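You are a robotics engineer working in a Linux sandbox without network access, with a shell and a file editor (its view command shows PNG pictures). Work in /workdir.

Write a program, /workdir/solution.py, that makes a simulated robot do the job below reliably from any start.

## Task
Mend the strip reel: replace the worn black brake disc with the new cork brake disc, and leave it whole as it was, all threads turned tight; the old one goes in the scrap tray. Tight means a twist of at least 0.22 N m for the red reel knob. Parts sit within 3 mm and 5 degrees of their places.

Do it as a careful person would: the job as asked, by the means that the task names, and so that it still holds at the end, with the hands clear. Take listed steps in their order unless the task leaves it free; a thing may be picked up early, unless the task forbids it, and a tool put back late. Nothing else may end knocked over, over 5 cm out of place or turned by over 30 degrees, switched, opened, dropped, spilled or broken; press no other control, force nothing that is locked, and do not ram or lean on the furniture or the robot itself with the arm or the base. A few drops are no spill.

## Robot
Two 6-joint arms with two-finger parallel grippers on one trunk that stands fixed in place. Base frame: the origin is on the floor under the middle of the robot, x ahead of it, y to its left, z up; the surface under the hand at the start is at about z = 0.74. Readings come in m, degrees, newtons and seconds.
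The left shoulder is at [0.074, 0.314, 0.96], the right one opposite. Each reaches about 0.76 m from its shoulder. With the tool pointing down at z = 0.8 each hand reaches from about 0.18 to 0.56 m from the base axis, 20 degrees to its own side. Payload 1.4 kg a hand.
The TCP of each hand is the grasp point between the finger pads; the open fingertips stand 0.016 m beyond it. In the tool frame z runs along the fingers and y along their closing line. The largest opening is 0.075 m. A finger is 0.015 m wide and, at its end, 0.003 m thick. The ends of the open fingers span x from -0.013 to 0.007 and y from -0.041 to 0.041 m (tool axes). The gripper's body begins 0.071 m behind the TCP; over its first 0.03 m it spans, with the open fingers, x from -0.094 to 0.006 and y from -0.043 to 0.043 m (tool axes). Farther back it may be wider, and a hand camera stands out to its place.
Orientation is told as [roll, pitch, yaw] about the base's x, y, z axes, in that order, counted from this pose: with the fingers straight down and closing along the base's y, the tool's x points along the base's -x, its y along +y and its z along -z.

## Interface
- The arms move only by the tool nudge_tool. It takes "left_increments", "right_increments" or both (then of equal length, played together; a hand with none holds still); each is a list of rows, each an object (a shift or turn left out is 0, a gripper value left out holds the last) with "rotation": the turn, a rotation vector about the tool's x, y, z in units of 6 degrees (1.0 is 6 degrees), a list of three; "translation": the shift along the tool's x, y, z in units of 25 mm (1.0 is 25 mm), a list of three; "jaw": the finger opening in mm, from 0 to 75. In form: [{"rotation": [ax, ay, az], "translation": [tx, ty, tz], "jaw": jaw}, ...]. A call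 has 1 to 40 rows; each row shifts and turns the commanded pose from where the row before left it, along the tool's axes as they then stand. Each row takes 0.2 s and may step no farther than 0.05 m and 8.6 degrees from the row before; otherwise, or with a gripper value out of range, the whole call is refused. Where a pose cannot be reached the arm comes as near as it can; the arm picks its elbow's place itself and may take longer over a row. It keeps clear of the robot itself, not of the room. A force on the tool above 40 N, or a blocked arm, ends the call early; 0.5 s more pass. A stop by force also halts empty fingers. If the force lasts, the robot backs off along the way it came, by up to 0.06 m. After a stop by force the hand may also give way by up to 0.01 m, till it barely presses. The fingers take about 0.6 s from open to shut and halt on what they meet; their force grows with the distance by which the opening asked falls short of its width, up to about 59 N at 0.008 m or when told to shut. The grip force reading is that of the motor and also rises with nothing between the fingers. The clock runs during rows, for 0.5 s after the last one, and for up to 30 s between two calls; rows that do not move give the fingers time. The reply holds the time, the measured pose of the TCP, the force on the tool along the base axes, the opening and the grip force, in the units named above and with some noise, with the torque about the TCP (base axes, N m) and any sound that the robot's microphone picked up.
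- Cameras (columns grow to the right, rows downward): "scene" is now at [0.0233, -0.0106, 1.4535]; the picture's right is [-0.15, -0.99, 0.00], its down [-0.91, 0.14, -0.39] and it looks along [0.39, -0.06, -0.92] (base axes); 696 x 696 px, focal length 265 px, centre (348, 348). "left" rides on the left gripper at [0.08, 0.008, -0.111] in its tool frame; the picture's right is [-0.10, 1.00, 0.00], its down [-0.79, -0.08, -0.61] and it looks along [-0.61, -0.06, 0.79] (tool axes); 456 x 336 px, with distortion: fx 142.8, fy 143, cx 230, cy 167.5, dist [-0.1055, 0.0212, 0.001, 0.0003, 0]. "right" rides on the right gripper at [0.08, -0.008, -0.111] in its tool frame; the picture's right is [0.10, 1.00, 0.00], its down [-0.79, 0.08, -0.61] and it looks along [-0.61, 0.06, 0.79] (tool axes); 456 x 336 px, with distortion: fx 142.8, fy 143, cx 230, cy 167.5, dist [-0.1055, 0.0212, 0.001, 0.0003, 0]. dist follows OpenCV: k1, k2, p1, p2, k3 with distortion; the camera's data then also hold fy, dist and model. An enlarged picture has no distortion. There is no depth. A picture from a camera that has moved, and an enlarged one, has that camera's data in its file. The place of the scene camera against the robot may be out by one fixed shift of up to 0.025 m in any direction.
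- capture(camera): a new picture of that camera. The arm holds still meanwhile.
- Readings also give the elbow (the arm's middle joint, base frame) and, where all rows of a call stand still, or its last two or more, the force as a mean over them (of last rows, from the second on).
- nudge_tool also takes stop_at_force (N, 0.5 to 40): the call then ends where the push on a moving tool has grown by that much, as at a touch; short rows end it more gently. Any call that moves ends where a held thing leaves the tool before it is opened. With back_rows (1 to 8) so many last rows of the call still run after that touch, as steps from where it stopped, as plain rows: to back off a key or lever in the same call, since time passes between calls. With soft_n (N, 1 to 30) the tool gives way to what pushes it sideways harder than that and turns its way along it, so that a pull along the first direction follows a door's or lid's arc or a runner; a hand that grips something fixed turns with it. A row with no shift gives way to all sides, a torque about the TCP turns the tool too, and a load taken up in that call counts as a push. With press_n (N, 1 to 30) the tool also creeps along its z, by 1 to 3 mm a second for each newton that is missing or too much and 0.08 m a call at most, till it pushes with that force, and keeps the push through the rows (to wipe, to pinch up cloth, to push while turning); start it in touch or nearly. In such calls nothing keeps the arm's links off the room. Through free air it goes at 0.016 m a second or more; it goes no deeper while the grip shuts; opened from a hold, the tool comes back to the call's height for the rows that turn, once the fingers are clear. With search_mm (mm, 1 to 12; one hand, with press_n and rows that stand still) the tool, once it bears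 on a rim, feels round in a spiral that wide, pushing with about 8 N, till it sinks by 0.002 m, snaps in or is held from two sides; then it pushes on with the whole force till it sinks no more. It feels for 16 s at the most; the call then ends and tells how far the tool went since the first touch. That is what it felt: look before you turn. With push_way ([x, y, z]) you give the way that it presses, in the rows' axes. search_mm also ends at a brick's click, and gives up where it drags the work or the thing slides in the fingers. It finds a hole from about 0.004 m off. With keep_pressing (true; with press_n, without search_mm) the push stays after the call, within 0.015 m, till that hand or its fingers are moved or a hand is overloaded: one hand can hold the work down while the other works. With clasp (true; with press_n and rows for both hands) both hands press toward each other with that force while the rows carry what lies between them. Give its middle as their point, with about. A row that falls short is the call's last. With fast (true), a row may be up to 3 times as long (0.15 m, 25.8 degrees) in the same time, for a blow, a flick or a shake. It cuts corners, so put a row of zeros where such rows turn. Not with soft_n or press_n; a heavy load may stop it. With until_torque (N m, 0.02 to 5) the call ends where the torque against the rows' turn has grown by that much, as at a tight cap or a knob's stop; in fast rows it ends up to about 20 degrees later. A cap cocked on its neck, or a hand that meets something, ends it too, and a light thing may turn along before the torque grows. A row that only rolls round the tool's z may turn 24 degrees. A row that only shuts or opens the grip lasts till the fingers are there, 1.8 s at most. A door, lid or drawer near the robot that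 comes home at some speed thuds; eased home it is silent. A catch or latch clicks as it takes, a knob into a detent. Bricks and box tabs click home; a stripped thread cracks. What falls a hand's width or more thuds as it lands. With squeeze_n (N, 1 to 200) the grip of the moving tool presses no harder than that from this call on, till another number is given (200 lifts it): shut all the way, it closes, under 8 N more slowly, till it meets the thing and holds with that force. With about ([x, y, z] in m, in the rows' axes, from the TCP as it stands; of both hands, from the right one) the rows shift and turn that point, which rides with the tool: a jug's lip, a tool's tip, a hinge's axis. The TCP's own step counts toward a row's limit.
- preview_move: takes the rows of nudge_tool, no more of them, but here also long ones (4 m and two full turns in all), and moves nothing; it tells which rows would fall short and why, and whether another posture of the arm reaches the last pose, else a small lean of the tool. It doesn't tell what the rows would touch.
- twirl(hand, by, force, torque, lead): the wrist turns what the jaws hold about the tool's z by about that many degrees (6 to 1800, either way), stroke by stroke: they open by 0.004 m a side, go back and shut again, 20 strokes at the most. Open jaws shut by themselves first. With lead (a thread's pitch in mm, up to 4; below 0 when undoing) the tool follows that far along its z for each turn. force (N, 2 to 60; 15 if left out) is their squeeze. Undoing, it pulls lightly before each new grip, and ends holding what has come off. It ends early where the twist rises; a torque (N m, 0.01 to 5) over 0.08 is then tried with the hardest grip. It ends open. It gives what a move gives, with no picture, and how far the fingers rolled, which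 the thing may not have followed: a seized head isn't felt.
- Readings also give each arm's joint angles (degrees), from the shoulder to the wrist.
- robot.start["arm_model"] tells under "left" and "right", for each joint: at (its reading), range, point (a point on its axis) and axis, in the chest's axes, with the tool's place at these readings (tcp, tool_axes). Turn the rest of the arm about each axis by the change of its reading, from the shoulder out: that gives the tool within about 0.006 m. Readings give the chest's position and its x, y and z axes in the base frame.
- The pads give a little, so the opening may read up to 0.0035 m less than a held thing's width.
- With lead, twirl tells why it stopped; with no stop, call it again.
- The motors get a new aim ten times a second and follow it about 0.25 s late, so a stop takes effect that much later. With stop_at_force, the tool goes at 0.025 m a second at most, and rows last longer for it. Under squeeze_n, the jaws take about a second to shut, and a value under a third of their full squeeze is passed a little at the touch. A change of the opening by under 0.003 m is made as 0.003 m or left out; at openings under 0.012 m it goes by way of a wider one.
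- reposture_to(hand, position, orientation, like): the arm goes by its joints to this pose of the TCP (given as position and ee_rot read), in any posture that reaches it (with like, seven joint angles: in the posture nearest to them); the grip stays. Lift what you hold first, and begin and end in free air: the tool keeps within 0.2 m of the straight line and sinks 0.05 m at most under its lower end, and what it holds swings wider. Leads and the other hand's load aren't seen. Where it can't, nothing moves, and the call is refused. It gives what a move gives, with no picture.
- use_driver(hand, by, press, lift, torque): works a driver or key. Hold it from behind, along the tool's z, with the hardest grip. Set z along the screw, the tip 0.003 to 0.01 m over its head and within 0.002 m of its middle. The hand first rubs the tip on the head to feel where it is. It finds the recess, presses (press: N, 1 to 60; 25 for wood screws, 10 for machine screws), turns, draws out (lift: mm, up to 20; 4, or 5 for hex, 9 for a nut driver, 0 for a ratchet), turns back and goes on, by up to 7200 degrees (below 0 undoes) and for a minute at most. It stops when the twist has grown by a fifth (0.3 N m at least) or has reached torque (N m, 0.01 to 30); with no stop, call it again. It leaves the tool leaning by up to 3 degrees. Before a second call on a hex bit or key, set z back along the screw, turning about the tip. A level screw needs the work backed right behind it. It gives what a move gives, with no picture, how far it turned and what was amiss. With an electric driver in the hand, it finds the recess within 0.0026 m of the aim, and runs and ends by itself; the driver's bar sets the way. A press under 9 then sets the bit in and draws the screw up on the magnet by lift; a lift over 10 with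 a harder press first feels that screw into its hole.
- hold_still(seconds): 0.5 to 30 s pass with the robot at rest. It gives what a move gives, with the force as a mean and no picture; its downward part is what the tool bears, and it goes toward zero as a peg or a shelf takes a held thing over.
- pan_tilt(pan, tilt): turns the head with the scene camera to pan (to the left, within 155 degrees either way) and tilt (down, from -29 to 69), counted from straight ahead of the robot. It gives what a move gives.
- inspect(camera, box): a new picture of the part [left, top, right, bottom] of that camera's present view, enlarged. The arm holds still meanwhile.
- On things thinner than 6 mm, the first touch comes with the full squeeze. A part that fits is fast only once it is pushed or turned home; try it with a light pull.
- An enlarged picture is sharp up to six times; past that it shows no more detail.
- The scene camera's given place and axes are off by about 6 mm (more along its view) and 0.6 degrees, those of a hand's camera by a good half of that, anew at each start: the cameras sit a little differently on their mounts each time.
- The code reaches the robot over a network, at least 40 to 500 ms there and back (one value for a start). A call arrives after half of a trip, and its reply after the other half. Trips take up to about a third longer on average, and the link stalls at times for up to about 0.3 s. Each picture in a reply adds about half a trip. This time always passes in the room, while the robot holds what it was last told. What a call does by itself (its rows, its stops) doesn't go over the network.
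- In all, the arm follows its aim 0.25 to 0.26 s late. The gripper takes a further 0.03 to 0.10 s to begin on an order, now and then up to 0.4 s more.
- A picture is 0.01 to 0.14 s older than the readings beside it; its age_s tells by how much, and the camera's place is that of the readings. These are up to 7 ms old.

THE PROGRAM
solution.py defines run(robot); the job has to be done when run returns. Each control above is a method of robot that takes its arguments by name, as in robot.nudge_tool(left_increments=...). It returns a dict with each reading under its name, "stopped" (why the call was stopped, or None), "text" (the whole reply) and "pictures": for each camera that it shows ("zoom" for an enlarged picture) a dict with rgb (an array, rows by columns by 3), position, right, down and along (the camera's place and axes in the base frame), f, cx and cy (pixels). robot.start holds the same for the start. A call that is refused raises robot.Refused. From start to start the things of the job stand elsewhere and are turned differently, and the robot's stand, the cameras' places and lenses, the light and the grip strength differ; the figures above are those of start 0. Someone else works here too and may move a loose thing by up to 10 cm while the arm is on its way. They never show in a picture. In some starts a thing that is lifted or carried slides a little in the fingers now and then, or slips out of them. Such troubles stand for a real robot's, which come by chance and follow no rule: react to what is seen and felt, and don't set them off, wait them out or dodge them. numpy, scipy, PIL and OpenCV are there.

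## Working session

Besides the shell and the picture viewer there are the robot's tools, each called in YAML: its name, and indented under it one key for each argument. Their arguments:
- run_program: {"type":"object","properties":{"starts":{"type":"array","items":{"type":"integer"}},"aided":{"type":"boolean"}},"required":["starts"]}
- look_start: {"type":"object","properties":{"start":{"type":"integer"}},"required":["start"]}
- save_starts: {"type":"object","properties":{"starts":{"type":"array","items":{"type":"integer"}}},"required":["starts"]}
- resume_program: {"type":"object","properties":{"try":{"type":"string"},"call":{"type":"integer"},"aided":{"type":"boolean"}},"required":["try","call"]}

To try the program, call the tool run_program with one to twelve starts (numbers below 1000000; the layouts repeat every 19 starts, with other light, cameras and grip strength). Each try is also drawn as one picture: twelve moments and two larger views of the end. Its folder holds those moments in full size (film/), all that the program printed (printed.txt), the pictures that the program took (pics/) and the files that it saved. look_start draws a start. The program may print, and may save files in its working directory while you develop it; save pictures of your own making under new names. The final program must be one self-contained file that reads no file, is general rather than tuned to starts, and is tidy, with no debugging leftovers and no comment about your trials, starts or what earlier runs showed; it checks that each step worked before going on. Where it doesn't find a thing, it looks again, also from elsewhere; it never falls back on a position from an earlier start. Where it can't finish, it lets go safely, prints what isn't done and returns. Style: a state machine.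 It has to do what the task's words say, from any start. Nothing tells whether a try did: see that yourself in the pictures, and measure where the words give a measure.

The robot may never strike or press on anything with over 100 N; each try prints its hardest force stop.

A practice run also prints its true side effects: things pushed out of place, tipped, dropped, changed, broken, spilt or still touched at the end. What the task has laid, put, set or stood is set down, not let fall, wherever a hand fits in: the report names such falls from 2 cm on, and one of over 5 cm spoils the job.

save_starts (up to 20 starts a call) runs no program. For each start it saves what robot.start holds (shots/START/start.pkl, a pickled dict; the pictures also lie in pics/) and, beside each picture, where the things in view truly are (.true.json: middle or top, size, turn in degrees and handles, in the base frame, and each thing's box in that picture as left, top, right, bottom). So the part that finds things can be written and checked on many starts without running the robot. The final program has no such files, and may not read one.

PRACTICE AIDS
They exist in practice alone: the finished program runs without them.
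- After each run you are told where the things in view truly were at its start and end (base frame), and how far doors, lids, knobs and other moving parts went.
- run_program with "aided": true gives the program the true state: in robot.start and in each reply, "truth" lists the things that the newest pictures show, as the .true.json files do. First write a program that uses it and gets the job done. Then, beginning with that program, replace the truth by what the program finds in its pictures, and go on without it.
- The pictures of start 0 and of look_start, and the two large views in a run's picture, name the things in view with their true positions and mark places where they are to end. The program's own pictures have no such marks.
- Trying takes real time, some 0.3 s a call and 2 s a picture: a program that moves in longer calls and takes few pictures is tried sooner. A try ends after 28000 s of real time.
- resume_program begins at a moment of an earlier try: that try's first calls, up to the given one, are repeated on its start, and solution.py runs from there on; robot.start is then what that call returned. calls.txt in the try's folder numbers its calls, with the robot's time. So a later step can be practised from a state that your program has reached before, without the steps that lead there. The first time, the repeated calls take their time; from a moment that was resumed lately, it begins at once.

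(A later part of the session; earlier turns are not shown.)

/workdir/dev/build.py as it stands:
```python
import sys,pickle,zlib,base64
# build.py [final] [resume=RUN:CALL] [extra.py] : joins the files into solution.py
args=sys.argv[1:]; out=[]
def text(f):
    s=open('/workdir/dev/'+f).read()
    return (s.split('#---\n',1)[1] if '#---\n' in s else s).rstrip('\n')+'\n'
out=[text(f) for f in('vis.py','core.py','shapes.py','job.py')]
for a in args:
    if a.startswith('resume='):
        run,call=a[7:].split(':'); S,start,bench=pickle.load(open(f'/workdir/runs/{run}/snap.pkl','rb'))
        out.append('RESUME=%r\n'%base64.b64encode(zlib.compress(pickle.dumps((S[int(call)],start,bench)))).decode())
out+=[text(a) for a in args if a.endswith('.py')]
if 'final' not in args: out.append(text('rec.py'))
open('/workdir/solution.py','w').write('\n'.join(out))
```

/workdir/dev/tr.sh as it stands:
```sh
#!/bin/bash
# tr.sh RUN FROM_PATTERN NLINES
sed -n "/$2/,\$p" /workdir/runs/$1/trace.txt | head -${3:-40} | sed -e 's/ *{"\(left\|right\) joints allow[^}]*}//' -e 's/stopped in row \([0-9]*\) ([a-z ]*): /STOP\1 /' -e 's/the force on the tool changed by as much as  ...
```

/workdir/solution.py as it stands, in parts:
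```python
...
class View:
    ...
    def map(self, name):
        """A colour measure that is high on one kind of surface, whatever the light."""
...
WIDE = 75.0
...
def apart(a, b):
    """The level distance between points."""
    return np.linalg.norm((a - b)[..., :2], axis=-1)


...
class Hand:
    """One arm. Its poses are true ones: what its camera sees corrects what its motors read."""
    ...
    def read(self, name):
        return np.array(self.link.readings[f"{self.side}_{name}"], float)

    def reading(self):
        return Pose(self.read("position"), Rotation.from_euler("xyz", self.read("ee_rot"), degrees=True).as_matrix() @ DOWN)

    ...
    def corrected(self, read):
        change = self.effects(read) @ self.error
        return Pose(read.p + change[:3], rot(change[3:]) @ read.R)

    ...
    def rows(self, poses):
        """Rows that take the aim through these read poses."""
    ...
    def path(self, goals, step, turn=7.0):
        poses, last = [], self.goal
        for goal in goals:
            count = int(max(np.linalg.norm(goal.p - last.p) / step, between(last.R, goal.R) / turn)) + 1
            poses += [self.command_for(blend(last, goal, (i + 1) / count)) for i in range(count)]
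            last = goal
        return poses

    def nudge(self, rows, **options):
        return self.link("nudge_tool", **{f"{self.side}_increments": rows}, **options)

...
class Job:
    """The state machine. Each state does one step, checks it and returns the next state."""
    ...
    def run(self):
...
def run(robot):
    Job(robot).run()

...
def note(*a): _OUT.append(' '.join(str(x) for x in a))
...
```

```bash
cd /workdir/dev; N=14 python3 scan.py 024 | cut -c1-1500; grep -E "^==|^!!" ../runs/024_start71/trace.txt | tr '\n' ';'
```

```text
024_start66 #234 pick_up disc v42 d  9.  16.2  0.5 | #322 put_on spring: stopped in row 5 (left hand): the held thing left the tool; the commanded pose is now the measured one {'heard': 'thud'} | #322 put_on spring !! the left hand was stopped on its way: stopped in row 5 (left hand): the held thing left the tool; the commanded pose is now the measured one
024_start67 #147 park spring v16 held d [-0.1  0.1 -2.5] tilt [-0.7  0.9] | #167 park keeper v21 held d [ 0.8  0.5 -3.6] tilt [-1.4 -0.5] | #308 put_on keeper: stopped in row 8 (left hand): the held thing left the tool; the commanded pose is now the measured one {'heard': 'thud'} | #308 put_on keeper !! the left hand was stopped on its way: stopped in row 8 (left hand): the held thing left the tool; the commanded pose is now the measured one
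024_start68 #141 park knob: stopped in row 6 (left hand): the held thing left the tool; the commanded pose is now the measured one | #141 park knob !! the left hand was stopped on its way: stopped in row 6 (left hand): the held thing left the tool; the commanded pose is now the measured one | #336 pick_up keeper: stopped in row 5 (left hand): the held thing left the tool; the commanded pose is now the measured one | #336 pick_up keeper !! the left hand was stopped on its way: stopped in row 5 (left hand): the held thing left the tool; the commanded pose is now the measured one | #394 pick_up knob !! the red reel knob is out of reach
024_start70 #200 pick_up disc v34 d -6.2 20.   0.2 | #240 put_on disc v47 held d [ 0.1  0.1 -7.2] tilt [-0.6 -0.2] | #283 pick_up keeper v62 held d [-0.3  0.5 -3. ] tilt [ 0.9 -1.1]
024_start71 #416 park disc v31 held d [-0.  -0.1 -5. ] tilt [-0.3  1.2] | #427 pick_up disc v34 d -7.2 15.   2.9 | #507 put_on reel v60 held d [-0.2 -0.2 -5. ] tilt [1.3 1.5]
024_start72 #192 take_off disc v30 held d [-1.1  0.1 -2.6] tilt [-0.1  0.3]
024_start73 #206 take_off disc v30 held d [-0.9  0.1 -2.4] tilt [-0.6  0.5] | #220 pick_up disc v34 d 12.2 11.7  5.1 | #222 pick_up disc fit v35 disc NONE
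024_start75 #160 take_off keeper v20 held d [-1.8  0.3 -3.1] tilt [0.3 0.1] | #198 take_off disc v30 held d [-0.2 -0.1 -3.2] tilt [-0.4  0.1]
024_start76 #204 pick_up disc v34 d -14.1  20.3   1.5 | #295 pick_up spring fit v68 spring NONE
== survey  call 0 t0;== line_up  call 5 t10;== unscrew knob call 20 t36;== park knob call 337 t578;== take_off spring call 345 t591;== park spring call 355 t607;== take_off keeper call 363 t623;== park keeper call 376 t648;== take_off reel call 385 t667;== park reel call 395 t688;== take_off disc call 403 t703;== park disc call 414 t724;== pick_up disc call 422 t738;== scrap disc call 438 t773;== pick_up disc call 450 t792;== park disc call 463 t813;== pick_up disc call 471 t826;== put_on disc call 482 t854;== pick_up reel call 493 t874;== put_on reel call 506 t896;== pick_up keeper call 518 t915;== put_on keeper call 530 t939;== pick_up spring call 542 t962;== put_on spring call 552 t982;== pick_up knob call 562 t997;== start_thread knob call 573 t1017;== screw_down knob call 582 t1030;== tighten knob call 806 t1488;== check  call 821 t1512;
```

View /workdir/runs/024_start68/film.png

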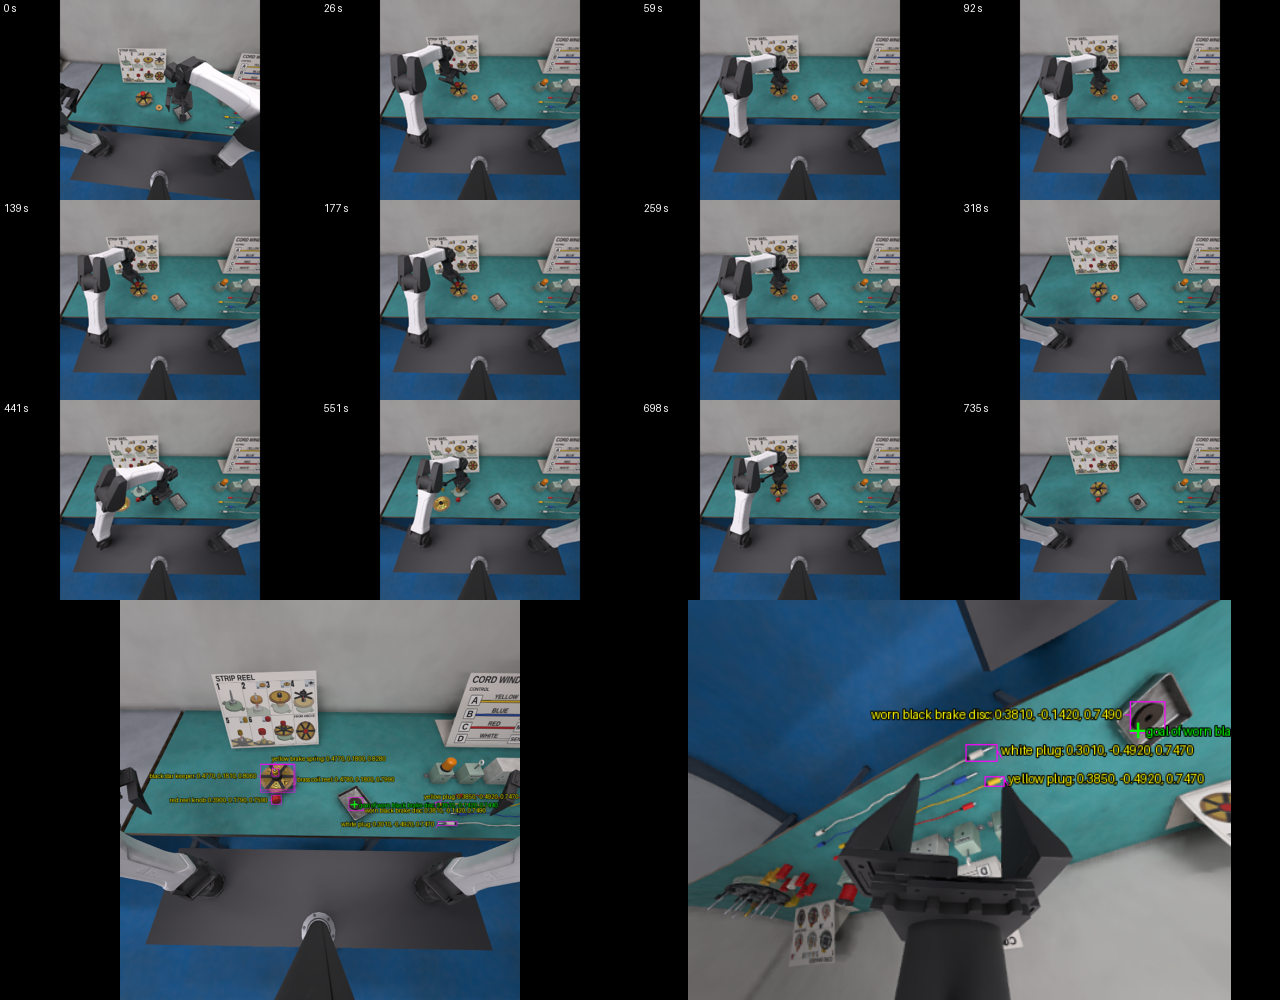

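```bash
cd /workdir/dev; ./tr.sh 024_start68 '#13[5-9] ' 32 200; echo ...; ./tr.sh 024_start68 '#33[0-9] ' 26 200; echo ...; ./tr.sh 024_start68 'pick_up knob' 14 200
```

```text
 #135 t298 l n2 {'squeeze_n': 25} p [483.9 181.9 865.4] yaw -125.9 F [-1.8, 0.4, 0.4] Tz -0.02 w 36.7 22.7 
 #136 t304 l n25 p [484.1 182.2 865.8] yaw 53.9 F [-1.7, 0.2, -1.1] Tz -0.01 w 36.7 22.7 
 #137 t305 l n2 p [484.1 181.7 869.9] yaw 53.8 F [1.0, 0.6, -1.1] Tz 0.02 w 36.7 21.9 
 #138 t306 l n2 p [483.5 181.4 873.8] yaw 53.8 F [-2.7, -0.1, -0.4] Tz -0.06 w 36.7 22.1 
 #139 t308 l n3 p [483.5 182.1 885.9] yaw 53.9 F [0.0, 0.6, -1.3] Tz -0.02 w 36.7 22.3 
 fit v10 knob [483.2 181.6 866.4] d [-0.5 -0.7 -1.5] tilt [0.3 0. ] yaw 54 
== park knob call 140 t308
 #141 t310 l n13 p [418.3 174.7 889.7] yaw 20.3 F [2.6, -1.3, 0.3] Tz 0.01 w 24.8 0.0 STOP6 the held thing left the tool; the commanded pose is now the measured one 
!! the left hand was stopped on its way: STOP6 the held thing left the tool; the commanded pose is now the measured one
== recover knob call 141 t310
 #142 t311 l n2 p [418. 175. 889.5] yaw 20.4 F [0.1, 0.5, -0.6] Tz 0.02 w 74.8 0.0 
== seek knob call 142 t311
 #143 t317 l n25 p [219. 499.7 980.5] yaw 30.0 F [-0.2, -0.3, -1.2] Tz -0.04 w 74.8 0.0 
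 fit v11 knob [401.2 185.2 738.2] d [ 0.4 1. -1.8] tilt [ 0. -0.] yaw 20 
== take_off spring call 146 t318
 #147 t325 l n19 p [483.7 181.7 887. ] yaw -35.6 F [-0.3, -0.3, 0.3] Tz 0.0 w 40.8 0.0 
 spindle v12 [ 0.1 0.8 47.2]
 fit v13 spring [482.9 182.5 818.3] d [-0.4 0.7 0.3] tilt [-0.1 0.1] yaw -0 
 #150 t326 l n3 p [484.1 181.1 889. ] yaw -35.6 F [-1.3, 0.5, -0.1] Tz -0.01 w 40.8 0.0 
 #151 t328 l n2 p [482.4 182.2 876.6] yaw -35.5 F [1.8, -0.5, 0.3] Tz 0.01 w 40.8 0.1 
 #152 t329 l n2 p [484.2 182.2 879.4] yaw -35.5 F [-1.5, 0.7, -0.3] Tz -0.01 w 40.8 0.0 
 #153 t330 l n2 p [483.1 181.9 877. ] yaw -35.5 F [1.2, 0.0, 0.7] Tz -0.02 w 40.8 0.1 
 #154 t332 l n10 sf6 p [482.3 180.9 837.8] yaw -35.6 F [0.4, 0.1, 0.7] Tz 0.0 w 40.8 0.1 
 #155 t333 l n2 p [482.8 182. 836.4] yaw -35.5 F [-2.6, 0.4, -0.4] Tz 0.0 w 40.8 0.0 
 #156 t334 l n2 p [484.3 181.5 837.9] yaw -35.8 F [-0.2, 0.2, 0.7] Tz 0.02 w 40.8 0.0 
 #157 t336 l n2 p [482.8 182.2 836.3] yaw -35.7 F [1.1, -0.4, 0.1] Tz 0.01 w 40.8 0.0 
 #158 t337 l n2 {'squeeze_n': 30} p [483. 182. 836.9] yaw -35.7 F [0.3, -0.7, -0.3] Tz 0.01 w 21.8 30.1 
 #159 t340 l n8 p [483.5 182.7 884.2] yaw -35.7 F [0.8, 0.0, -0.8] Tz -0.01 w 21.8 30.1 
 fit v14 spring [483.3 182.7 865.1] d [-0.1 0.1 0.1] tilt [ 0.6 -0. ] yaw -0 
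== park spring call 160 t340
 #161 t342 l n7 p [499.2 330.5 889.1] yaw -16.0 F [-0.6, -0.6, 0.5] Tz 0.0 w 21.8 29.9 
 #162 t344 l n5 p [500.4 326.6 796.3] yaw -16.3 F [-0.3, -0.5, -0.7] Tz 0.0 w 21.8 31.1 
...
 #330 t607 l n2 p [441. 478.1 792.1] yaw 25.2 F [0.0, 0.2, -0.5] Tz 0.02 w 63.6 0.0 
 #331 t610 l n8 sf6 p [441.6 477.6 764.8] yaw 25.2 F [-0.6, 0.0, 0.4] Tz -0.02 w 63.6 0.0 
 #332 t610 l n2 p [440.9 477.5 762.6] yaw 25.2 F [0.2, 0.0, 1.2] Tz -0.03 w 63.6 0.0 
 fit v60 keeper [440.3 478.6 738. ] d [-0.4 0.4 -2. ] tilt [ 1.3 -0.9] yaw 31 
 #334 t612 l n2 p [440.9 479.2 762.3] yaw 25.5 F [0.6, -0.3, 0.2] Tz -0.01 w 63.6 0.0 
 #335 t614 l n2 {'squeeze_n': 30} p [440.9 479.3 761.6] yaw 25.4 F [-0.4, 0.3, -0.2] Tz -0.02 w 44.9 28.8 
 #336 t616 l n17 p [440.2 478.2 798.8] yaw 25.3 F [1.6, 0.7, -0.1] Tz 0.04 w 10.5 0.0 STOP5 the held thing left the tool; the commanded pose is now the measured one 
!! the left hand was stopped on its way: STOP5 the held thing left the tool; the commanded pose is now the measured one
== recover keeper call 336 t616
 #337 t618 l n2 p [440. 478.6 798.6] yaw 25.4 F [-0.1, 1.2, 0.0] Tz -0.01 w 75.1 0.0 
== seek keeper call 337 t618
 #338 t623 l n20 p [220.6 500.5 979.5] yaw 30.1 F [-1.2, -0.5, 0.2] Tz 0.0 w 75.1 0.0 
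 fit v61 keeper [446.1 482.7 737.4] d [-2.4 -3.9 -2.6] tilt [-0.1 -0.1] yaw 30 
== pick_up keeper call 341 t624
 #342 t627 l n9 p [442.4 479.1 888.6] yaw 25.1 F [-3.0, -0.9, -0.3] Tz 0.03 w 63.9 0.0 
 fit v62 keeper [439.9 479.3 739.4] d [-6.1 -3.4 -0.6] tilt [ 1.3 -0.4] yaw 31 
 #344 t630 l n5 p [436.9 477.3 806.1] yaw 25.3 F [-0.2, 0.4, 0.5] Tz -0.02 w 63.9 0.0 
 fit v63 keeper [440. 479.6 738.6] d [ 0.1 0.2 -1.4] tilt [ 1.2 -0.9] yaw 31 
 #346 t632 l n2 p [441.1 478.5 791.3] yaw 25.2 F [0.1, 0.6, 0.1] Tz -0.03 w 63.9 0.0 
 #347 t633 l n2 p [441.1 479.7 792.2] yaw 25.3 F [-2.4, -0.6, 0.3] Tz -0.02 w 63.9 0.0 
 #348 t634 l n2 p [439.5 479.2 791.6] yaw 25.3 F [1.6, -0.2, -1.1] Tz -0.01 w 63.9 0.1 
 #349 t636 l n8 sf6 p [441.6 479.8 763.5] yaw 25.2 F [1.3, 0.0, 0.0] Tz -0.03 w 63.9 0.0 
 #350 t637 l n2 p [438.6 479.5 761.1] yaw 25.6 F [1.6, 0.7, -0.3] Tz -0.03 w 63.9 0.1 
 #351 t638 l n2 p [440.9 480.5 764.2] yaw 25.5 F [-0.5, 0.6, 0.7] Tz -0.03 w 63.9 0.1 
 #352 t639 l n2 p [440.9 480.3 763.4] yaw 25.1 F [-0.6, -1.5, 0.5] Tz 0.07 w 63.9 0.0 
 fit v64 keeper [440.6 478.6 738.9] d [ 0.5 -1.1 -1.1] tilt [ 1. -0.7] yaw 31 
...
== pick_up knob call 396 t702
!! the red reel knob is out of reach
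== recover knob call 396 t702
== pick_up knob call 396 t702
!! the red reel knob is out of reach
== recover knob call 396 t702
== pick_up knob call 396 t702
!! the red reel knob is out of reach
== recover knob call 396 t702
== pick_up knob call 396 t702
!! the red reel knob is out of reach
== recover knob call 396 t702
== pick_up knob call 396 t702
!! the red reel knob is out of reach
```

```bash
cd /workdir/dev; ./tr.sh 024_start66 '#31[6-9] ' 24 200; echo ...; ./tr.sh 024_start67 '#30[3-9] ' 24 200; echo; ./tr.sh 024_start71 '== unscrew' 24 200
```

```text
 #317 t611 l n2 p [265.7 418.2 759.9] yaw 39.4 F [0.2, 0.5, -0.1] Tz -0.02 w 41.0 0.0 
 #318 t612 l n2 p [265.4 417.2 760. ] yaw 39.2 F [0.6, 0.4, 1.0] Tz 0.02 w 41.0 0.1 
 #319 t614 l n2 {'squeeze_n': 30} p [265.3 417.4 760. ] yaw 39.4 F [0.3, -0.1, 1.6] Tz 0.04 w 20.8 27.0 
 #320 t618 l n17 p [266.6 416.3 885.3] yaw 39.4 F [0.8, -0.3, -0.5] Tz -0.01 w 20.8 27.1 
 fit v70 spring [266.8 416.6 865.4] d [-0.3 0.4 0.2] tilt [ 0.6 -0.2] yaw 67 
== put_on spring call 321 t618
 #322 t620 l n17 p [318.7 366.6 889.1] yaw 22.4 F [0.2, -0.7, -0.4] Tz -0.02 w 0.0 7.7 STOP5 the held thing left the tool; the commanded pose is now the measured one {'heard': 'thud'}
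!! the left hand was stopped on its way: STOP5 the held thing left the tool; the commanded pose is now the measured one
== recover spring call 322 t620
 #323 t622 l n2 p [318.9 366.8 889.1] yaw 22.3 F [-1.2, 0.0, 0.4] Tz -0.01 w 75.0 0.2 
== seek spring call 323 t622
 #324 t626 l n17 p [218.4 498.8 980.1] yaw 30.2 F [0.1, 0.8, 0.4] Tz 0.02 w 75.0 0.0 
 fit v71 spring [301.6 400. 729.1] d [ 4.1 4.7 -10.9] tilt [-0.1 -0. ] yaw 50 
== pick_up spring call 327 t627
 #328 t632 l n10 p [302.2 401.5 890.2] yaw 22.0 F [-0.4, 0.5, 0.4] Tz 0.0 w 41.4 0.1 
 fit v72 spring [296.3 392.6 740. ] d [-5.3 -7.4 -0. ] tilt [ 0.2 -0.5] yaw 50 
 #330 t634 l n5 p [298. 393.1 799.7] yaw 22.1 F [-0.2, 0.5, 0.7] Tz 0.0 w 41.4 0.0 
 fit v73 spring [295.9 391.8 739.7] d [-0.4 -0.8 -0.3] tilt [ 0.3 -0.4] yaw 50 
 #332 t636 l n2 p [295.3 390.8 789.7] yaw 22.5 F [0.2, 0.7, 0.4] Tz 0.02 w 41.4 0.0 
 #333 t637 l n2 p [296.1 392.2 789.8] yaw 22.7 F [-0.1, 0.3, 0.2] Tz 0.02 w 41.4 0.0 
 #334 t640 l n8 sf6 p [295.9 392.7 760.5] yaw 22.3 F [0.6, 0.0, -0.4] Tz 0.0 w 41.4 0.1 
 #335 t641 l n2 p [294.9 392.4 758.4] yaw 22.3 F [0.0, -0.5, -1.1] Tz -0.01 w 41.4 0.0 
 #336 t642 l n2 p [296.9 392.8 759.5] yaw 22.2 F [-0.7, -0.3, -0.7] Tz 0.01 w 41.4 0.0 
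 #337 t643 l n2 p [297. 391.4 759.4] yaw 22.5 F [-0.5, 0.1, 0.0] Tz -0.04 w 41.4 0.0 
...
 #304 t610 l n2 p [360.2 516.1 762.3] yaw 36.0 F [-0.1, 0.3, -0.4] Tz 0.01 w 63.6 0.1 
 #305 t612 l n2 {'squeeze_n': 30} p [360.5 515.5 762.4] yaw 35.9 F [-0.1, -1.1, 1.0] Tz -0.02 w 43.5 27.3 
 #306 t616 l n17 p [360. 517.9 887.8] yaw 35.9 F [0.4, 1.2, -1.4] Tz 0.0 w 43.5 27.1 
 fit v61 keeper [360.1 518.6 865.5] d [ 0. -0.5 0.2] tilt [ 0.4 -0.1] yaw 22 
== put_on keeper call 307 t616
 #308 t620 l n15 p [450.3 380.1 889.9] yaw 11.6 F [-1.2, 0.4, 0.3] Tz 0.03 w 9.9 0.0 STOP8 the held thing left the tool; the commanded pose is now the measured one {'heard': 'thud'}
!! the left hand was stopped on its way: STOP8 the held thing left the tool; the commanded pose is now the measured one
== recover keeper call 308 t620
 #309 t621 l n2 p [450.3 380.2 889.9] yaw 11.6 F [-1.1, -0.5, -0.3] Tz 0.01 w 75.0 0.0 
== seek keeper call 309 t621
 #310 t626 l n18 p [219.4 500.6 977.2] yaw 29.9 F [-0.2, 0.3, 0.6] Tz 0.0 w 75.0 0.1 
 fit v62 keeper [434.7 423.5 739.7] d [-4.8 -5.1 -0.3] tilt [0.1 0.1] yaw 6 
== pick_up keeper call 313 t627
 #314 t631 l n11 p [433.7 425.5 890.2] yaw 18.3 F [-2.2, -0.5, 0.5] Tz -0.03 w 65.0 0.0 
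 fit v63 keeper [431.9 424.6 740.7] d [-2.8 1.1 0.7] tilt [ 0.8 -1. ] yaw 7 
 #316 t634 l n5 p [429.2 424.7 806.9] yaw 18.3 F [-0.1, 0.3, 0.6] Tz -0.01 w 65.0 0.1 
 fit v64 keeper [432. 424.2 739.7] d [ 0.1 -0.5 -0.3] tilt [ 0.3 -1.1] yaw 7 
 #318 t636 l n2 p [433.1 423.5 793.7] yaw 18.2 F [-0.6, 0.6, -0.1] Tz 0.0 w 65.0 0.0 
 #319 t637 l n2 p [432.3 424. 791.6] yaw 18.3 F [-0.4, -1.0, 0.0] Tz 0.05 w 65.0 0.1 
 #320 t638 l n2 p [433.5 424.1 793. ] yaw 18.2 F [0.4, 1.1, -0.1] Tz 0.02 w 65.0 0.1 
 #321 t640 l n7 sf6 p [434.3 424.2 764.1] yaw 18.2 F [0.2, 0.4, -0.2] Tz 0.02 w 65.0 0.1 
 #322 t641 l n2 p [431.5 424. 761.5] yaw 18.3 F [0.0, 1.1, -0.9] Tz 0.0 w 65.0 0.1 
 #323 t642 l n2 p [433.4 424.8 763.9] yaw 18.4 F [0.3, -0.5, -0.8] Tz -0.05 w 65.0 0.0 
 #324 t643 l n2 p [430.3 424. 762.6] yaw 18.3 F [-1.6, -0.8, 0.7] Tz -0.02 w 65.0 0.0 

== unscrew knob call 20 t36
 #21 t39 l n8 p [482.5 80.6 887.7] yaw -107.8 F [-0.9, 0.7, -0.5] Tz -0.02 w 55.2 0.1 
 spindle v8 [ 0.5 1.2 46.9]
 fit v9 knob [483. 82.5 839.5] d [0.9 1.9 1.5] tilt [-0. 0.] yaw 0 
 #24 t42 l n3 p [482.3 80.4 887.7] yaw -107.3 F [-0.1, 0.6, 0.8] Tz 0.03 w 55.2 0.0 
 #25 t43 l n2 p [481.4 80.3 877. ] yaw -107.4 F [1.7, 0.0, 0.2] Tz 0.01 w 55.2 0.0 
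 #26 t44 l n2 p [482.2 80.3 879.2] yaw -107.3 F [-0.5, 0.3, 0.4] Tz 0.0 w 55.2 0.0 
 #27 t45 l n2 p [482.7 80.4 878.2] yaw -107.6 F [1.9, -1.2, 0.3] Tz 0.02 w 55.2 0.1 
 #28 t47 l n6 sf6 p [481.8 81.6 856.3] yaw -107.6 F [0.1, 0.1, 0.4] Tz 0.0 w 55.2 0.0 
 #29 t49 l n2 p [482.7 80. 856.8] yaw -107.7 F [-1.2, -0.3, 0.5] Tz 0.0 w 55.2 0.0 
 #30 t50 l n2 p [482.7 80. 856.8] yaw -107.7 F [-1.9, 1.4, 0.7] Tz -0.04 w 55.2 0.1 
 #31 t52 l n8 p [481.1 80.9 855.1] yaw -142.3 F [1.9, -0.8, 0.1] Tz 0.01 w 55.2 0.1 
 #32 t53 l n2 p [482.5 81. 856.2] yaw -142.7 F [-0.1, 0.6, -0.7] Tz 0.02 w 55.2 0.0 
 #33 t56 l n2 {'squeeze_n': 25} p [482.5 80.3 856.7] yaw -142.7 F [-1.1, 0.9, -0.2] Tz -0.04 w 37.2 22.9 
 #34 t58 l n10 p [481.9 81.7 856.7] yaw -92.6 F [-4.1, 3.1, -1.8] Tz -0.05 w 37.2 23.0 
 #35 t60 l n2 p [482.2 81.2 858.5] yaw -92.5 F [3.0, -1.7, -3.1] Tz -0.04 w 37.2 22.9 
 #36 t60 l n1 p [482. 81.2 857.3] yaw -92.5 F [2.5, -1.6, 1.3] Tz 0.02 w 37.2 23.0 
 #37 t62 l n2 p [481.8 81.5 857.6] yaw -92.5 F [0.6, -0.2, -0.3] Tz 0.03 w 55.2 0.0 
 #38 t64 l n8 p [481.7 79.8 855.7] yaw -142.3 F [1.0, -0.8, -0.3] Tz 0.01 w 55.2 0.0 
 #39 t65 l n2 p [482.8 80.5 856.9] yaw -142.2 F [0.0, 0.4, -0.2] Tz 0.06 w 55.2 0.1 
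 #40 t68 l n2 {'squeeze_n': 25} p [483.2 81.1 858.1] yaw -142.5 F [1.3, -0.7, 1.5] Tz -0.02 w 36.8 23.0 
 #41 t70 l n10 p [481.9 81.9 858.5] yaw -93.2 F [3.5, -1.3, 1.5] Tz 0.0 w 36.8 23.7 
 #42 t72 l n2 p [481.8 81.5 859.4] yaw -93.1 F [-3.4, 3.4, -8.6] Tz -0.07 w 36.8 23.2 
 #43 t72 l n1 p [482.2 81.8 858.7] yaw -93.0 F [-1.1, -0.1, -2.6] Tz -0.01 w 36.8 23.5 
```

```bash
cd /workdir/dev; cat > x5.py <<'E'
DROP=0.45
def experiment(job):
    rng=np.random.default_rng(int(abs(job.link.readings['left_contact_force'][0]*1e3+job.link.readings['right_contact_force'][1]*1e4+job.link.robot.start['pictures']['scene']['rgb'].astype(int).sum())))
    move=Hand.move; done=set(); count=[0]
    def mv(self,*goals,step=0.025,turn=7.0,**o):
        part=self.held
        if part and step==0.045 and not RESUME:
            poses=self.path(goals,step,turn); d=[apart(self.corrected(p).p,job.spindle) for p in poses]
            out=d[0]<0.03 and d[-1]>0.1; inn=d[-1]<0.02 and d[0]>0.1
            if (out or inn) and (part,out) not in done and len(poses)<38:
                done.add((part,out))
                if rng.random()<DROP*(0.6 if out and part in(job.knob,job.spring) else 1):
                    r=rng.uniform(0.003,0.06+part.radius)
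                    k=next((i for i,x in enumerate(d) if (x>r if out else x<r)),len(d)-1)+1
                    poses=(poses+poses[-1:]*3)[:k+2]; rows=self.rows(poses); rows[k]['jaw']=WIDE
                    self.nudge(rows); self.aim=self.reading(); job.troubles=0
                    rep=job.link('capture',camera='scene'); rep2=job.link('capture',camera=self.side)
                    t=[t for t in rep2.get('truth',[])+rep.get('truth',[]) if t['name']==part.name and 'centre' in t]
                    txt='DROP %s %s r=%.0f'%(part.name.split()[-1],'out' if out else 'in',r*1e3)
                    if t: t=t[0]; c=np.array(t['centre']); txt+=' -> d %.0f z %.0f tilt %s'%(apart(c,job.spindle)*1e3,c[2]*1e3,t['tilt'])
                    note(txt); print(txt)
                    self.nudge([{'jaw':0.0},{}])
                    return 'dropped'
        return move(self,*goals,step=step,turn=turn,**o)
    Hand.move=mv
    import builtins; seen=set(); pr=builtins.print
    def quiet(*a):
        s=' '.join(map(str,a))
        if s not in seen and not s.endswith('dropped'): pr(s[:110])
        seen.add(s)
    globals()['print']=quiet
    Job.run(job)
E
python3 build.py x5.py; python3 -c "import ast;ast.parse(open('/workdir/solution.py').read())"; cat ../shots/*/pics/000_scene.true.json 2>/dev/null | head -c 900
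```

```text
{"time_s": 0.0, "things": [{"name": "new cork brake disc", "centre": [0.405, 0.059, 0.745], "size": [0.054, 0.054, 0.011], "yaw": -156.0, "tilt": 0, "foot_top_z": [0.74, 0.751], "box": [301, 316, 319, 333]}, {"name": "brass coil reel", "centre": [0.477, 0.18, 0.799], "size": [0.14, 0.14, 0.025], "yaw": -90.0, "tilt": 0, "foot_top_z": [0.787, 0.812], "box": [243, 282, 290, 322]}, {"name": "black star keeper", "centre": [0.477, 0.18, 0.806], "size": [0.136, 0.125, 0.023], "yaw": -90.0, "tilt": 0, "foot_top_z": [0.795, 0.818], "box": [242, 282, 288, 319]}, {"name": "yellow brake spring", "centre": [0.477, 0.18, 0.828], "size": [0.023, 0.023, 0.02], "yaw": -90.0, "tilt": 0, "foot_top_z": [0.818, 0.838]}, {"name": "red reel knob", "centre": [0.477, 0.18, 0.848], "size": [0.038, 0.038, 0.02], "yaw": -90.0, "tilt": 0, "foot_top_z": [0.838, 0.858], "box": [252, 283, 268, 297]}, {"name": "scrap t
```

run_program:
  starts: [0,1,2,3,4,5,6,7,8,9,10,11]
  aided: true

```text
start 0: the program ran to its end; ended at 364 s after 178 calls; force stops 0; side effects: none; picture: runs/025_start0/film.png
truly, at the start (base frame, m): new cork brake disc middle [0.405, 0.059, 0.745], turned -156.0 degrees; brass coil reel middle [0.477, 0.18, 0.799], turned -90.0 degrees; black star keeper middle [0.477, 0.18, 0.806], turned -90.0 degrees; yellow brake spring middle [0.477, 0.18, 0.828], turned -90.0 degrees; red reel knob middle [0.477, 0.18, 0.848], turned -90.0 degrees; scrap tray top [0.375, -0.121, 0.744], turned -171.0 degrees; scrap tray middle [0.375, -0.121, 0.752], turned -171.0 degrees
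truly, at the end (base frame, m): new cork brake disc middle [0.405, 0.059, 0.745], turned -156.0 degrees; brass coil reel middle [0.477, 0.18, 0.799], turned -90.0 degrees; black star keeper middle [0.491, 0.264, 0.79], turned -65.0 degrees; yellow brake spring middle [0.345, 0.125, 0.75], turned -127.0 degrees; red reel knob middle [0.344, 0.216, 0.75], turned -8.0 degrees; scrap tray top [0.375, -0.121, 0.744], turned -171.0 degrees; white plug middle [0.301, -0.492, 0.747], turned 1.0 degrees; yellow plug middle [0.385, -0.492, 0.747], turned 1.0 degrees
DROP keeper out r=69 -> d 85 z 790 tilt 41
The black star keeper is nowhere in sight.
Not done: the new cork brake disc is not on the spindle; the black star keeper is not on the spindle; the yell
calls 178 t 364 cpu 15

start 1: the program ran to its end; ended at 627 s after 329 calls; force stops 0; side effects: none; picture: runs/025_start1/film.png
truly, at the start (base frame, m): new cork brake disc middle [0.473, -0.183, 0.745], turned -26.0 degrees; brass coil reel middle [0.427, 0.13, 0.799], turned -90.0 degrees; black star keeper middle [0.427, 0.13, 0.806], turned -90.0 degrees; yellow brake spring middle [0.427, 0.13, 0.828], turned -90.0 degrees; red reel knob middle [0.427, 0.13, 0.848], turned -90.0 degrees; scrap tray top [0.311, -0.014, 0.744], turned 46.0 degrees; scrap tray middle [0.311, -0.014, 0.752], turned 46.0 degrees; strip reel leaflet middle [0.638, 0.166, 0.873], turned -97.0 degrees
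truly, at the end (base frame, m): new cork brake disc middle [0.427, 0.13, 0.785], turned 36.0 degrees; brass coil reel middle [0.425, 0.211, 0.777], turned -81.0 degrees; black star keeper middle [0.313, 0.453, 0.752], turned -33.0 degrees; yellow brake spring middle [0.462, 0.423, 0.75], turned -51.0 degrees; red reel knob middle [0.317, 0.202, 0.75], turned 101.0 degrees; worn black brake disc middle [0.306, -0.017, 0.749], turned -10.0 degrees; scrap tray top [0.311, -0.014, 0.744], turned 46.0 degrees; white plug middle [0.251, -0.542, 0.747], turned 0.0 degrees; yellow plug middle [0.335, -0.542, 0.747], turned 0.0 degrees
DROP disc out r=54 -> d 49 z 755 tilt 22
DROP reel in r=84 -> d 85 z 777 tilt 23
The brass coil reel is nowhere in sight.
Not done: the brass coil reel is not on the spindle; the black star keeper is not on the spindle; the yellow b
calls 329 t 626 cpu 19

start 2: the program ran to its end; ended at 693 s after 348 calls; force stops 0; side effects: none; picture: runs/025_start2/film.png
truly, at the start (base frame, m): new cork brake disc middle [0.251, -0.21, 0.745], turned 169.0 degrees; brass coil reel middle [0.377, 0.18, 0.799], turned -90.0 degrees; black star keeper middle [0.377, 0.18, 0.806], turned -90.0 degrees; yellow brake spring middle [0.377, 0.18, 0.828], turned -90.0 degrees; red reel knob middle [0.377, 0.18, 0.848], turned -90.0 degrees; scrap tray top [0.313, 0.005, 0.744], turned -14.0 degrees; scrap tray middle [0.313, 0.005, 0.752], turned -14.0 degrees; strip reel leaflet middle [0.624, 0.152, 0.873], turned -77.0 degrees
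truly, at the end (base frame, m): brass coil reel middle [0.378, 0.18, 0.799], turned -89.0 degrees; black star keeper middle [0.412, 0.261, 0.789], turned -71.0 degrees; yellow brake spring middle [0.442, 0.071, 0.75], turned -97.0 degrees; red reel knob middle [0.302, 0.259, 0.759], turned 44.0 degrees; worn black brake disc middle [0.306, 0.009, 0.749], turned -119.0 degrees; scrap tray top [0.313, 0.005, 0.744], turned -14.0 degrees; white plug middle [0.201, -0.492, 0.747], turned 0.0 degrees; yellow plug middle [0.285, -0.492, 0.747], turned 0.0 degrees
DROP knob out r=38 -> d 45 z 807 tilt 1
park: the left hand was stopped on its way: stopped in row 3 (left hand): the held thing left the tool; the co
take_off: the left hand was stopped on its way: stopped in row 7 (left hand): the held thing left the tool; th
DROP keeper in r=54 -> d 91 z 789 tilt 39
The black star keeper is nowhere in sight.
Not done: the black star keeper is not on the spindle; the yellow brake spring is not on the spindle; the red 
calls 348 t 693 cpu 25

start 3: the program ran to its end; ended at 366 s after 177 calls; force stops 0; side effects: none; picture: runs/025_start3/film.png
truly, at the start (base frame, m): new cork brake disc middle [0.279, -0.042, 0.745], turned -158.0 degrees; brass coil reel middle [0.377, 0.08, 0.799], turned -90.0 degrees; black star keeper middle [0.377, 0.08, 0.806], turned -90.0 degrees; yellow brake spring middle [0.377, 0.08, 0.828], turned -90.0 degrees; red reel knob middle [0.377, 0.08, 0.848], turned -90.0 degrees; scrap tray top [0.3, -0.283, 0.744], turned -42.0 degrees; scrap tray middle [0.3, -0.283, 0.752], turned -42.0 degrees; strip reel leaflet middle [0.628, 0.046, 0.873], turned -81.0 degrees
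truly, at the end (base frame, m): new cork brake disc middle [0.279, -0.042, 0.745], turned -158.0 degrees; brass coil reel middle [0.377, 0.08, 0.799], turned -90.0 degrees; black star keeper middle [0.433, 0.152, 0.788], turned -83.0 degrees; yellow brake spring middle [0.312, 0.381, 0.75], turned -35.0 degrees; red reel knob middle [0.27, 0.173, 0.75], turned 68.0 degrees; scrap tray top [0.3, -0.283, 0.744], turned -42.0 degrees; white plug middle [0.201, -0.592, 0.747], turned 0.0 degrees; yellow plug middle [0.285, -0.592, 0.747], turned 0.0 degrees; scrap tray middle [0.3, -0.283, 0.752], turned -42.0 degrees
DROP keeper out r=35 -> d 93 z 788 tilt 35
The black star keeper is nowhere in sight.
Not done: the new cork brake disc is not on the spindle; the black star keeper is not on the spindle; the yell
calls 177 t 366 cpu 13

start 4: the program ran to its end; ended at 540 s after 274 calls; force stops 0; side effects: none; picture: runs/025_start4/film.png
truly, at the start (base frame, m): new cork brake disc middle [0.363, -0.282, 0.745], turned 38.0 degrees; brass coil reel middle [0.427, 0.08, 0.799], turned -90.0 degrees; black star keeper middle [0.427, 0.08, 0.806], turned -90.0 degrees; red reel knob middle [0.427, 0.08, 0.848], turned -90.0 degrees; scrap tray top [0.375, -0.067, 0.744], turned 83.0 degrees; scrap tray middle [0.375, -0.067, 0.752], turned 83.0 degrees
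truly, at the end (base frame, m): new cork brake disc middle [0.363, -0.282, 0.745], turned 38.0 degrees; brass coil reel middle [0.427, 0.08, 0.799], turned -90.0 degrees; black star keeper middle [0.428, 0.08, 0.806], turned -86.0 degrees; yellow brake spring middle [0.3, 0.373, 0.75], turned -45.0 degrees; red reel knob middle [0.382, 0.1, 0.807], turned 44.0 degrees; scrap tray top [0.375, -0.067, 0.744], turned 83.0 degrees; white plug middle [0.251, -0.592, 0.747], turned 0.0 degrees; yellow plug middle [0.335, -0.592, 0.747], turned 0.0 degrees
DROP knob out r=45 -> d 62 z 807 tilt 0
take_off: the fingers met something on their way down
Not done: the new cork brake disc is not on the spindle; the yellow brake spring is not on the spindle; the re
calls 274 t 539 cpu 11

start 5: the program ran to its end; ended at 402 s after 193 calls; force stops 0; side effects: none; picture: runs/025_start5/film.png
truly, at the start (base frame, m): new cork brake disc middle [0.252, -0.082, 0.745], turned -161.0 degrees; brass coil reel middle [0.429, -0.104, 0.799], turned -135.0 degrees; black star keeper middle [0.429, -0.104, 0.806], turned -135.0 degrees; red reel knob middle [0.429, -0.104, 0.848], turned -135.0 degrees; scrap tray top [0.302, -0.276, 0.744], turned -48.0 degrees; scrap tray middle [0.302, -0.276, 0.752], turned -48.0 degrees; strip reel leaflet middle [0.653, -0.322, 0.873], turned -132.0 degrees
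truly, at the end (base frame, m): new cork brake disc middle [0.252, -0.082, 0.745], turned -161.0 degrees; brass coil reel middle [0.429, -0.104, 0.799], turned -135.0 degrees; black star keeper middle [0.413, -0.021, 0.79], turned -118.0 degrees; yellow brake spring middle [0.498, -0.2, 0.75], turned -173.0 degrees; red reel knob middle [0.436, -0.244, 0.75], turned -70.0 degrees; scrap tray top [0.302, -0.276, 0.744], turned -48.0 degrees; scrap tray middle [0.302, -0.276, 0.752], turned -48.0 degrees; yellow plug middle [-0.111, -0.514, 0.747], turned -44.0 degrees
DROP keeper out r=72 -> d 80 z 790 tilt 41
The black star keeper is nowhere in sight.
Not done: the new cork brake disc is not on the spindle; the black star keeper is not on the spindle; the yell
calls 193 t 402 cpu 19

start 6: the program ran to its end; ended at 465 s after 209 calls; force stops 0; side effects: none; picture: runs/025_start6/film.png
truly, at the start (base frame, m): new cork brake disc middle [0.379, -0.168, 0.745], turned 100.0 degrees; brass coil reel middle [0.427, 0.13, 0.799], turned -90.0 degrees; black star keeper middle [0.427, 0.13, 0.806], turned -90.0 degrees; yellow brake spring middle [0.427, 0.13, 0.828], turned -90.0 degrees; red reel knob middle [0.427, 0.13, 0.848], turned -90.0 degrees; scrap tray top [0.291, 0.014, 0.744], turned 9.0 degrees; scrap tray middle [0.291, 0.014, 0.752], turned 9.0 degrees; strip reel leaflet middle [0.701, 0.19, 0.873], turned -93.0 degrees
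truly, at the end (base frame, m): new cork brake disc middle [0.379, -0.168, 0.745], turned 100.0 degrees; brass coil reel middle [0.426, 0.207, 0.778], turned -57.0 degrees; black star keeper middle [0.44, 0.459, 0.752], turned -41.0 degrees; yellow brake spring middle [0.501, 0.237, 0.75], turned -68.0 degrees; red reel knob middle [0.308, 0.199, 0.75], turned -93.0 degrees; worn black brake disc middle [0.427, 0.13, 0.785], turned -93.0 degrees; scrap tray top [0.291, 0.014, 0.744], turned 9.0 degrees; white plug middle [0.251, -0.542, 0.747], turned 0.0 degrees; yellow plug middle [0.335, -0.542, 0.747], turned 0.0 degrees
DROP reel out r=45 -> d 86 z 778 tilt 23
The brass coil reel is nowhere in sight.
Not done: the new cork brake disc is not on the spindle; the brass coil reel is not on the spindle; the black 
calls 209 t 465 cpu 10

start 7: the program ran to its end; ended at 602 s after 344 calls; force stops 0; side effects: none; picture: runs/025_start7/film.png
truly, at the start (base frame, m): new cork brake disc middle [0.341, 0.068, 0.745], turned 25.0 degrees; brass coil reel middle [0.427, 0.23, 0.799], turned -90.0 degrees; black star keeper middle [0.427, 0.23, 0.806], turned -90.0 degrees; red reel knob middle [0.427, 0.23, 0.848], turned -90.0 degrees; scrap tray top [0.325, -0.104, 0.744], turned -135.0 degrees; yellow plug middle [0.335, -0.442, 0.747], turned 1.0 degrees; scrap tray middle [0.325, -0.104, 0.752], turned -135.0 degrees; white plug middle [0.251, -0.442, 0.747], turned 1.0 degrees; strip reel leaflet middle [0.678, 0.181, 0.873], turned -85.0 degrees
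truly, at the end (base frame, m): 
DROP knob out r=14 -> d 217 z 754 tilt 167
DROP spring out r=65
DROP reel in r=80
The brass coil reel is nowhere in sight.
Not done: the brass coil reel is not on the spindle; the black star keeper is not on the spindle; the yellow b
calls 344 t 602 cpu 21

start 8: the program ran to its end; ended at 668 s after 378 calls; force stops 0; side effects: none; picture: runs/025_start8/film.png
truly, at the start (base frame, m): new cork brake disc middle [0.377, 0.041, 0.745], turned -113.0 degrees; brass coil reel middle [0.377, 0.18, 0.799], turned -90.0 degrees; black star keeper middle [0.377, 0.18, 0.806], turned -90.0 degrees; red reel knob middle [0.377, 0.18, 0.848], turned -90.0 degrees; scrap tray top [0.342, -0.108, 0.744], turned 110.0 degrees; scrap tray middle [0.342, -0.108, 0.752], turned 110.0 degrees; yellow plug middle [0.285, -0.492, 0.747], turned 1.0 degrees; strip reel leaflet middle [0.648, 0.224, 0.873], turned -105.0 degrees
truly, at the end (base frame, m): new cork brake disc middle [0.377, 0.18, 0.783], turned 142.0 degrees; brass coil reel middle [0.417, 0.256, 0.777], turned -81.0 degrees; black star keeper middle [0.313, 0.464, 0.752], turned -36.0 degrees; yellow brake spring middle [0.299, 0.307, 0.75], turned 120.0 degrees; red reel knob middle [0.373, 0.358, 0.75], turned -13.0 degrees; worn black brake disc middle [0.342, -0.107, 0.749], turned 128.0 degrees; scrap tray top [0.342, -0.108, 0.744], turned 110.0 degrees; white plug middle [0.201, -0.492, 0.747], turned 1.0 degrees; yellow plug middle [0.285, -0.492, 0.747], turned 1.0 degrees
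DROP knob out r=37 -> d 46 z 806 tilt 7
DROP spring out r=71 -> d 253 z 751 tilt 90
DROP reel out r=92 -> d 102 z 759 tilt 5
DROP disc in r=73 -> d 91 z 750 tilt 169
DROP reel in r=103 -> d 76 z 777 tilt 22
The brass coil reel is nowhere in sight.
Not done: the brass coil reel is not on the spindle; the black star keeper is not on the spindle; the yellow b
calls 378 t 668 cpu 24

start 9: the program ran to its end; ended at 348 s after 147 calls; force stops 0; side effects: none; picture: runs/025_start9/film.png
truly, at the start (base frame, m): new cork brake disc middle [0.358, -0.157, 0.745], turned -4.0 degrees; brass coil reel middle [0.377, 0.13, 0.799], turned -90.0 degrees; black star keeper middle [0.377, 0.13, 0.806], turned -90.0 degrees; yellow brake spring middle [0.377, 0.13, 0.828], turned -90.0 degrees; red reel knob middle [0.377, 0.13, 0.848], turned -90.0 degrees; scrap tray top [0.344, -0.035, 0.744], turned -27.0 degrees; scrap tray middle [0.344, -0.035, 0.752], turned -27.0 degrees; strip reel leaflet middle [0.605, 0.212, 0.873], turned -81.0 degrees
truly, at the end (base frame, m): new cork brake disc middle [0.358, -0.157, 0.745], turned -4.0 degrees; brass coil reel middle [0.377, 0.13, 0.799], turned -90.0 degrees; black star keeper middle [0.377, 0.13, 0.806], turned -90.0 degrees; yellow brake spring middle [0.186, 0.288, 0.751], turned 26.0 degrees; red reel knob middle [0.262, 0.201, 0.75], turned 93.0 degrees; scrap tray top [0.344, -0.035, 0.744], turned -27.0 degrees; white plug middle [0.201, -0.542, 0.747], turned 0.0 degrees; yellow plug middle [0.285, -0.542, 0.747], turned 0.0 degrees
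park: the left hand was stopped on its way: stopped in row 12 (left hand): the held thing left the tool; the c
stand_up: the yellow brake spring lies on its side where no hand can stand it up
Not done: the new cork brake disc is not on the spindle; the yellow brake spring is not on the spindle; the re
calls 147 t 348 cpu 7

start 10: the program ran to its end; ended at 752 s after 411 calls; force stops 0; side effects: none; picture: runs/025_start10/film.png
truly, at the start (base frame, m): new cork brake disc middle [0.502, -0.178, 0.745], turned 60.0 degrees; brass coil reel middle [0.477, 0.18, 0.799], turned -90.0 degrees; black star keeper middle [0.477, 0.18, 0.806], turned -90.0 degrees; yellow brake spring middle [0.477, 0.18, 0.828], turned -90.0 degrees; red reel knob middle [0.477, 0.18, 0.848], turned -90.0 degrees; scrap tray top [0.469, -0.007, 0.744], turned 2.0 degrees; scrap tray middle [0.469, -0.007, 0.752], turned 2.0 degrees
truly, at the end (base frame, m): new cork brake disc middle [0.477, 0.18, 0.785], turned 48.0 degrees; brass coil reel middle [0.474, 0.265, 0.776], turned -70.0 degrees; black star keeper middle [0.337, 0.236, 0.752], turned -86.0 degrees; yellow brake spring middle [0.325, 0.37, 0.75], turned -48.0 degrees; red reel knob middle [0.364, 0.101, 0.75], turned -43.0 degrees; worn black brake disc middle [0.461, -0.007, 0.749], turned -74.0 degrees; scrap tray top [0.469, -0.007, 0.744], turned 2.0 degrees; white plug middle [0.301, -0.492, 0.747], turned 0.0 degrees; yellow plug middle [0.385, -0.492, 0.747], turned 0.0 degrees
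DROP disc out r=54
DROP disc in r=36 -> d 114 z 745 tilt 0
DROP reel in r=114 -> d 78 z 776 tilt 22
The brass coil reel is nowhere in sight.
Not done: the brass coil reel is not on the spindle; the black star keeper is not on the spindle; the yellow b
calls 411 t 752 cpu 22

start 11: the program ran to its end; ended at 775 s after 414 calls; force stops 0; side effects: none; picture: runs/025_start11/film.png
truly, at the start (base frame, m): new cork brake disc middle [0.419, 0.047, 0.745], turned -13.0 degrees; brass coil reel middle [0.477, 0.18, 0.799], turned -90.0 degrees; black star keeper middle [0.477, 0.18, 0.806], turned -90.0 degrees; yellow brake spring middle [0.477, 0.18, 0.828], turned -90.0 degrees; red reel knob middle [0.477, 0.18, 0.848], turned -90.0 degrees; scrap tray top [0.381, -0.142, 0.744], turned 31.0 degrees; scrap tray middle [0.381, -0.142, 0.752], turned 31.0 degrees
truly, at the end (base frame, m): brass coil reel middle [0.477, 0.181, 0.799], turned -101.0 degrees; black star keeper middle [0.442, 0.258, 0.79], turned -101.0 degrees; yellow brake spring middle [0.336, 0.407, 0.75], turned -45.0 degrees; red reel knob middle [0.352, 0.113, 0.75], turned -48.0 degrees; worn black brake disc middle [0.379, -0.143, 0.749], turned -148.0 degrees; scrap tray top [0.381, -0.142, 0.744], turned 31.0 degrees; white plug middle [0.301, -0.492, 0.747], turned 0.0 degrees; yellow plug middle [0.385, -0.492, 0.747], turned 0.0 degrees
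DROP reel out r=86 -> d 112 z 759 tilt 6
park: the left hand was stopped on its way: stopped in row 4 (left hand): the held thing left the tool; the co
DROP disc in r=29 -> d 97 z 745 tilt 180
pick_up: the fingers met something on their way down
DROP keeper in r=70 -> d 83 z 790 tilt 41
The black star keeper is nowhere in sight.
Not done: the black star keeper is not on the spindle; the yellow brake spring is not on the spindle; the red 
calls 414 t 775 cpu 27
```

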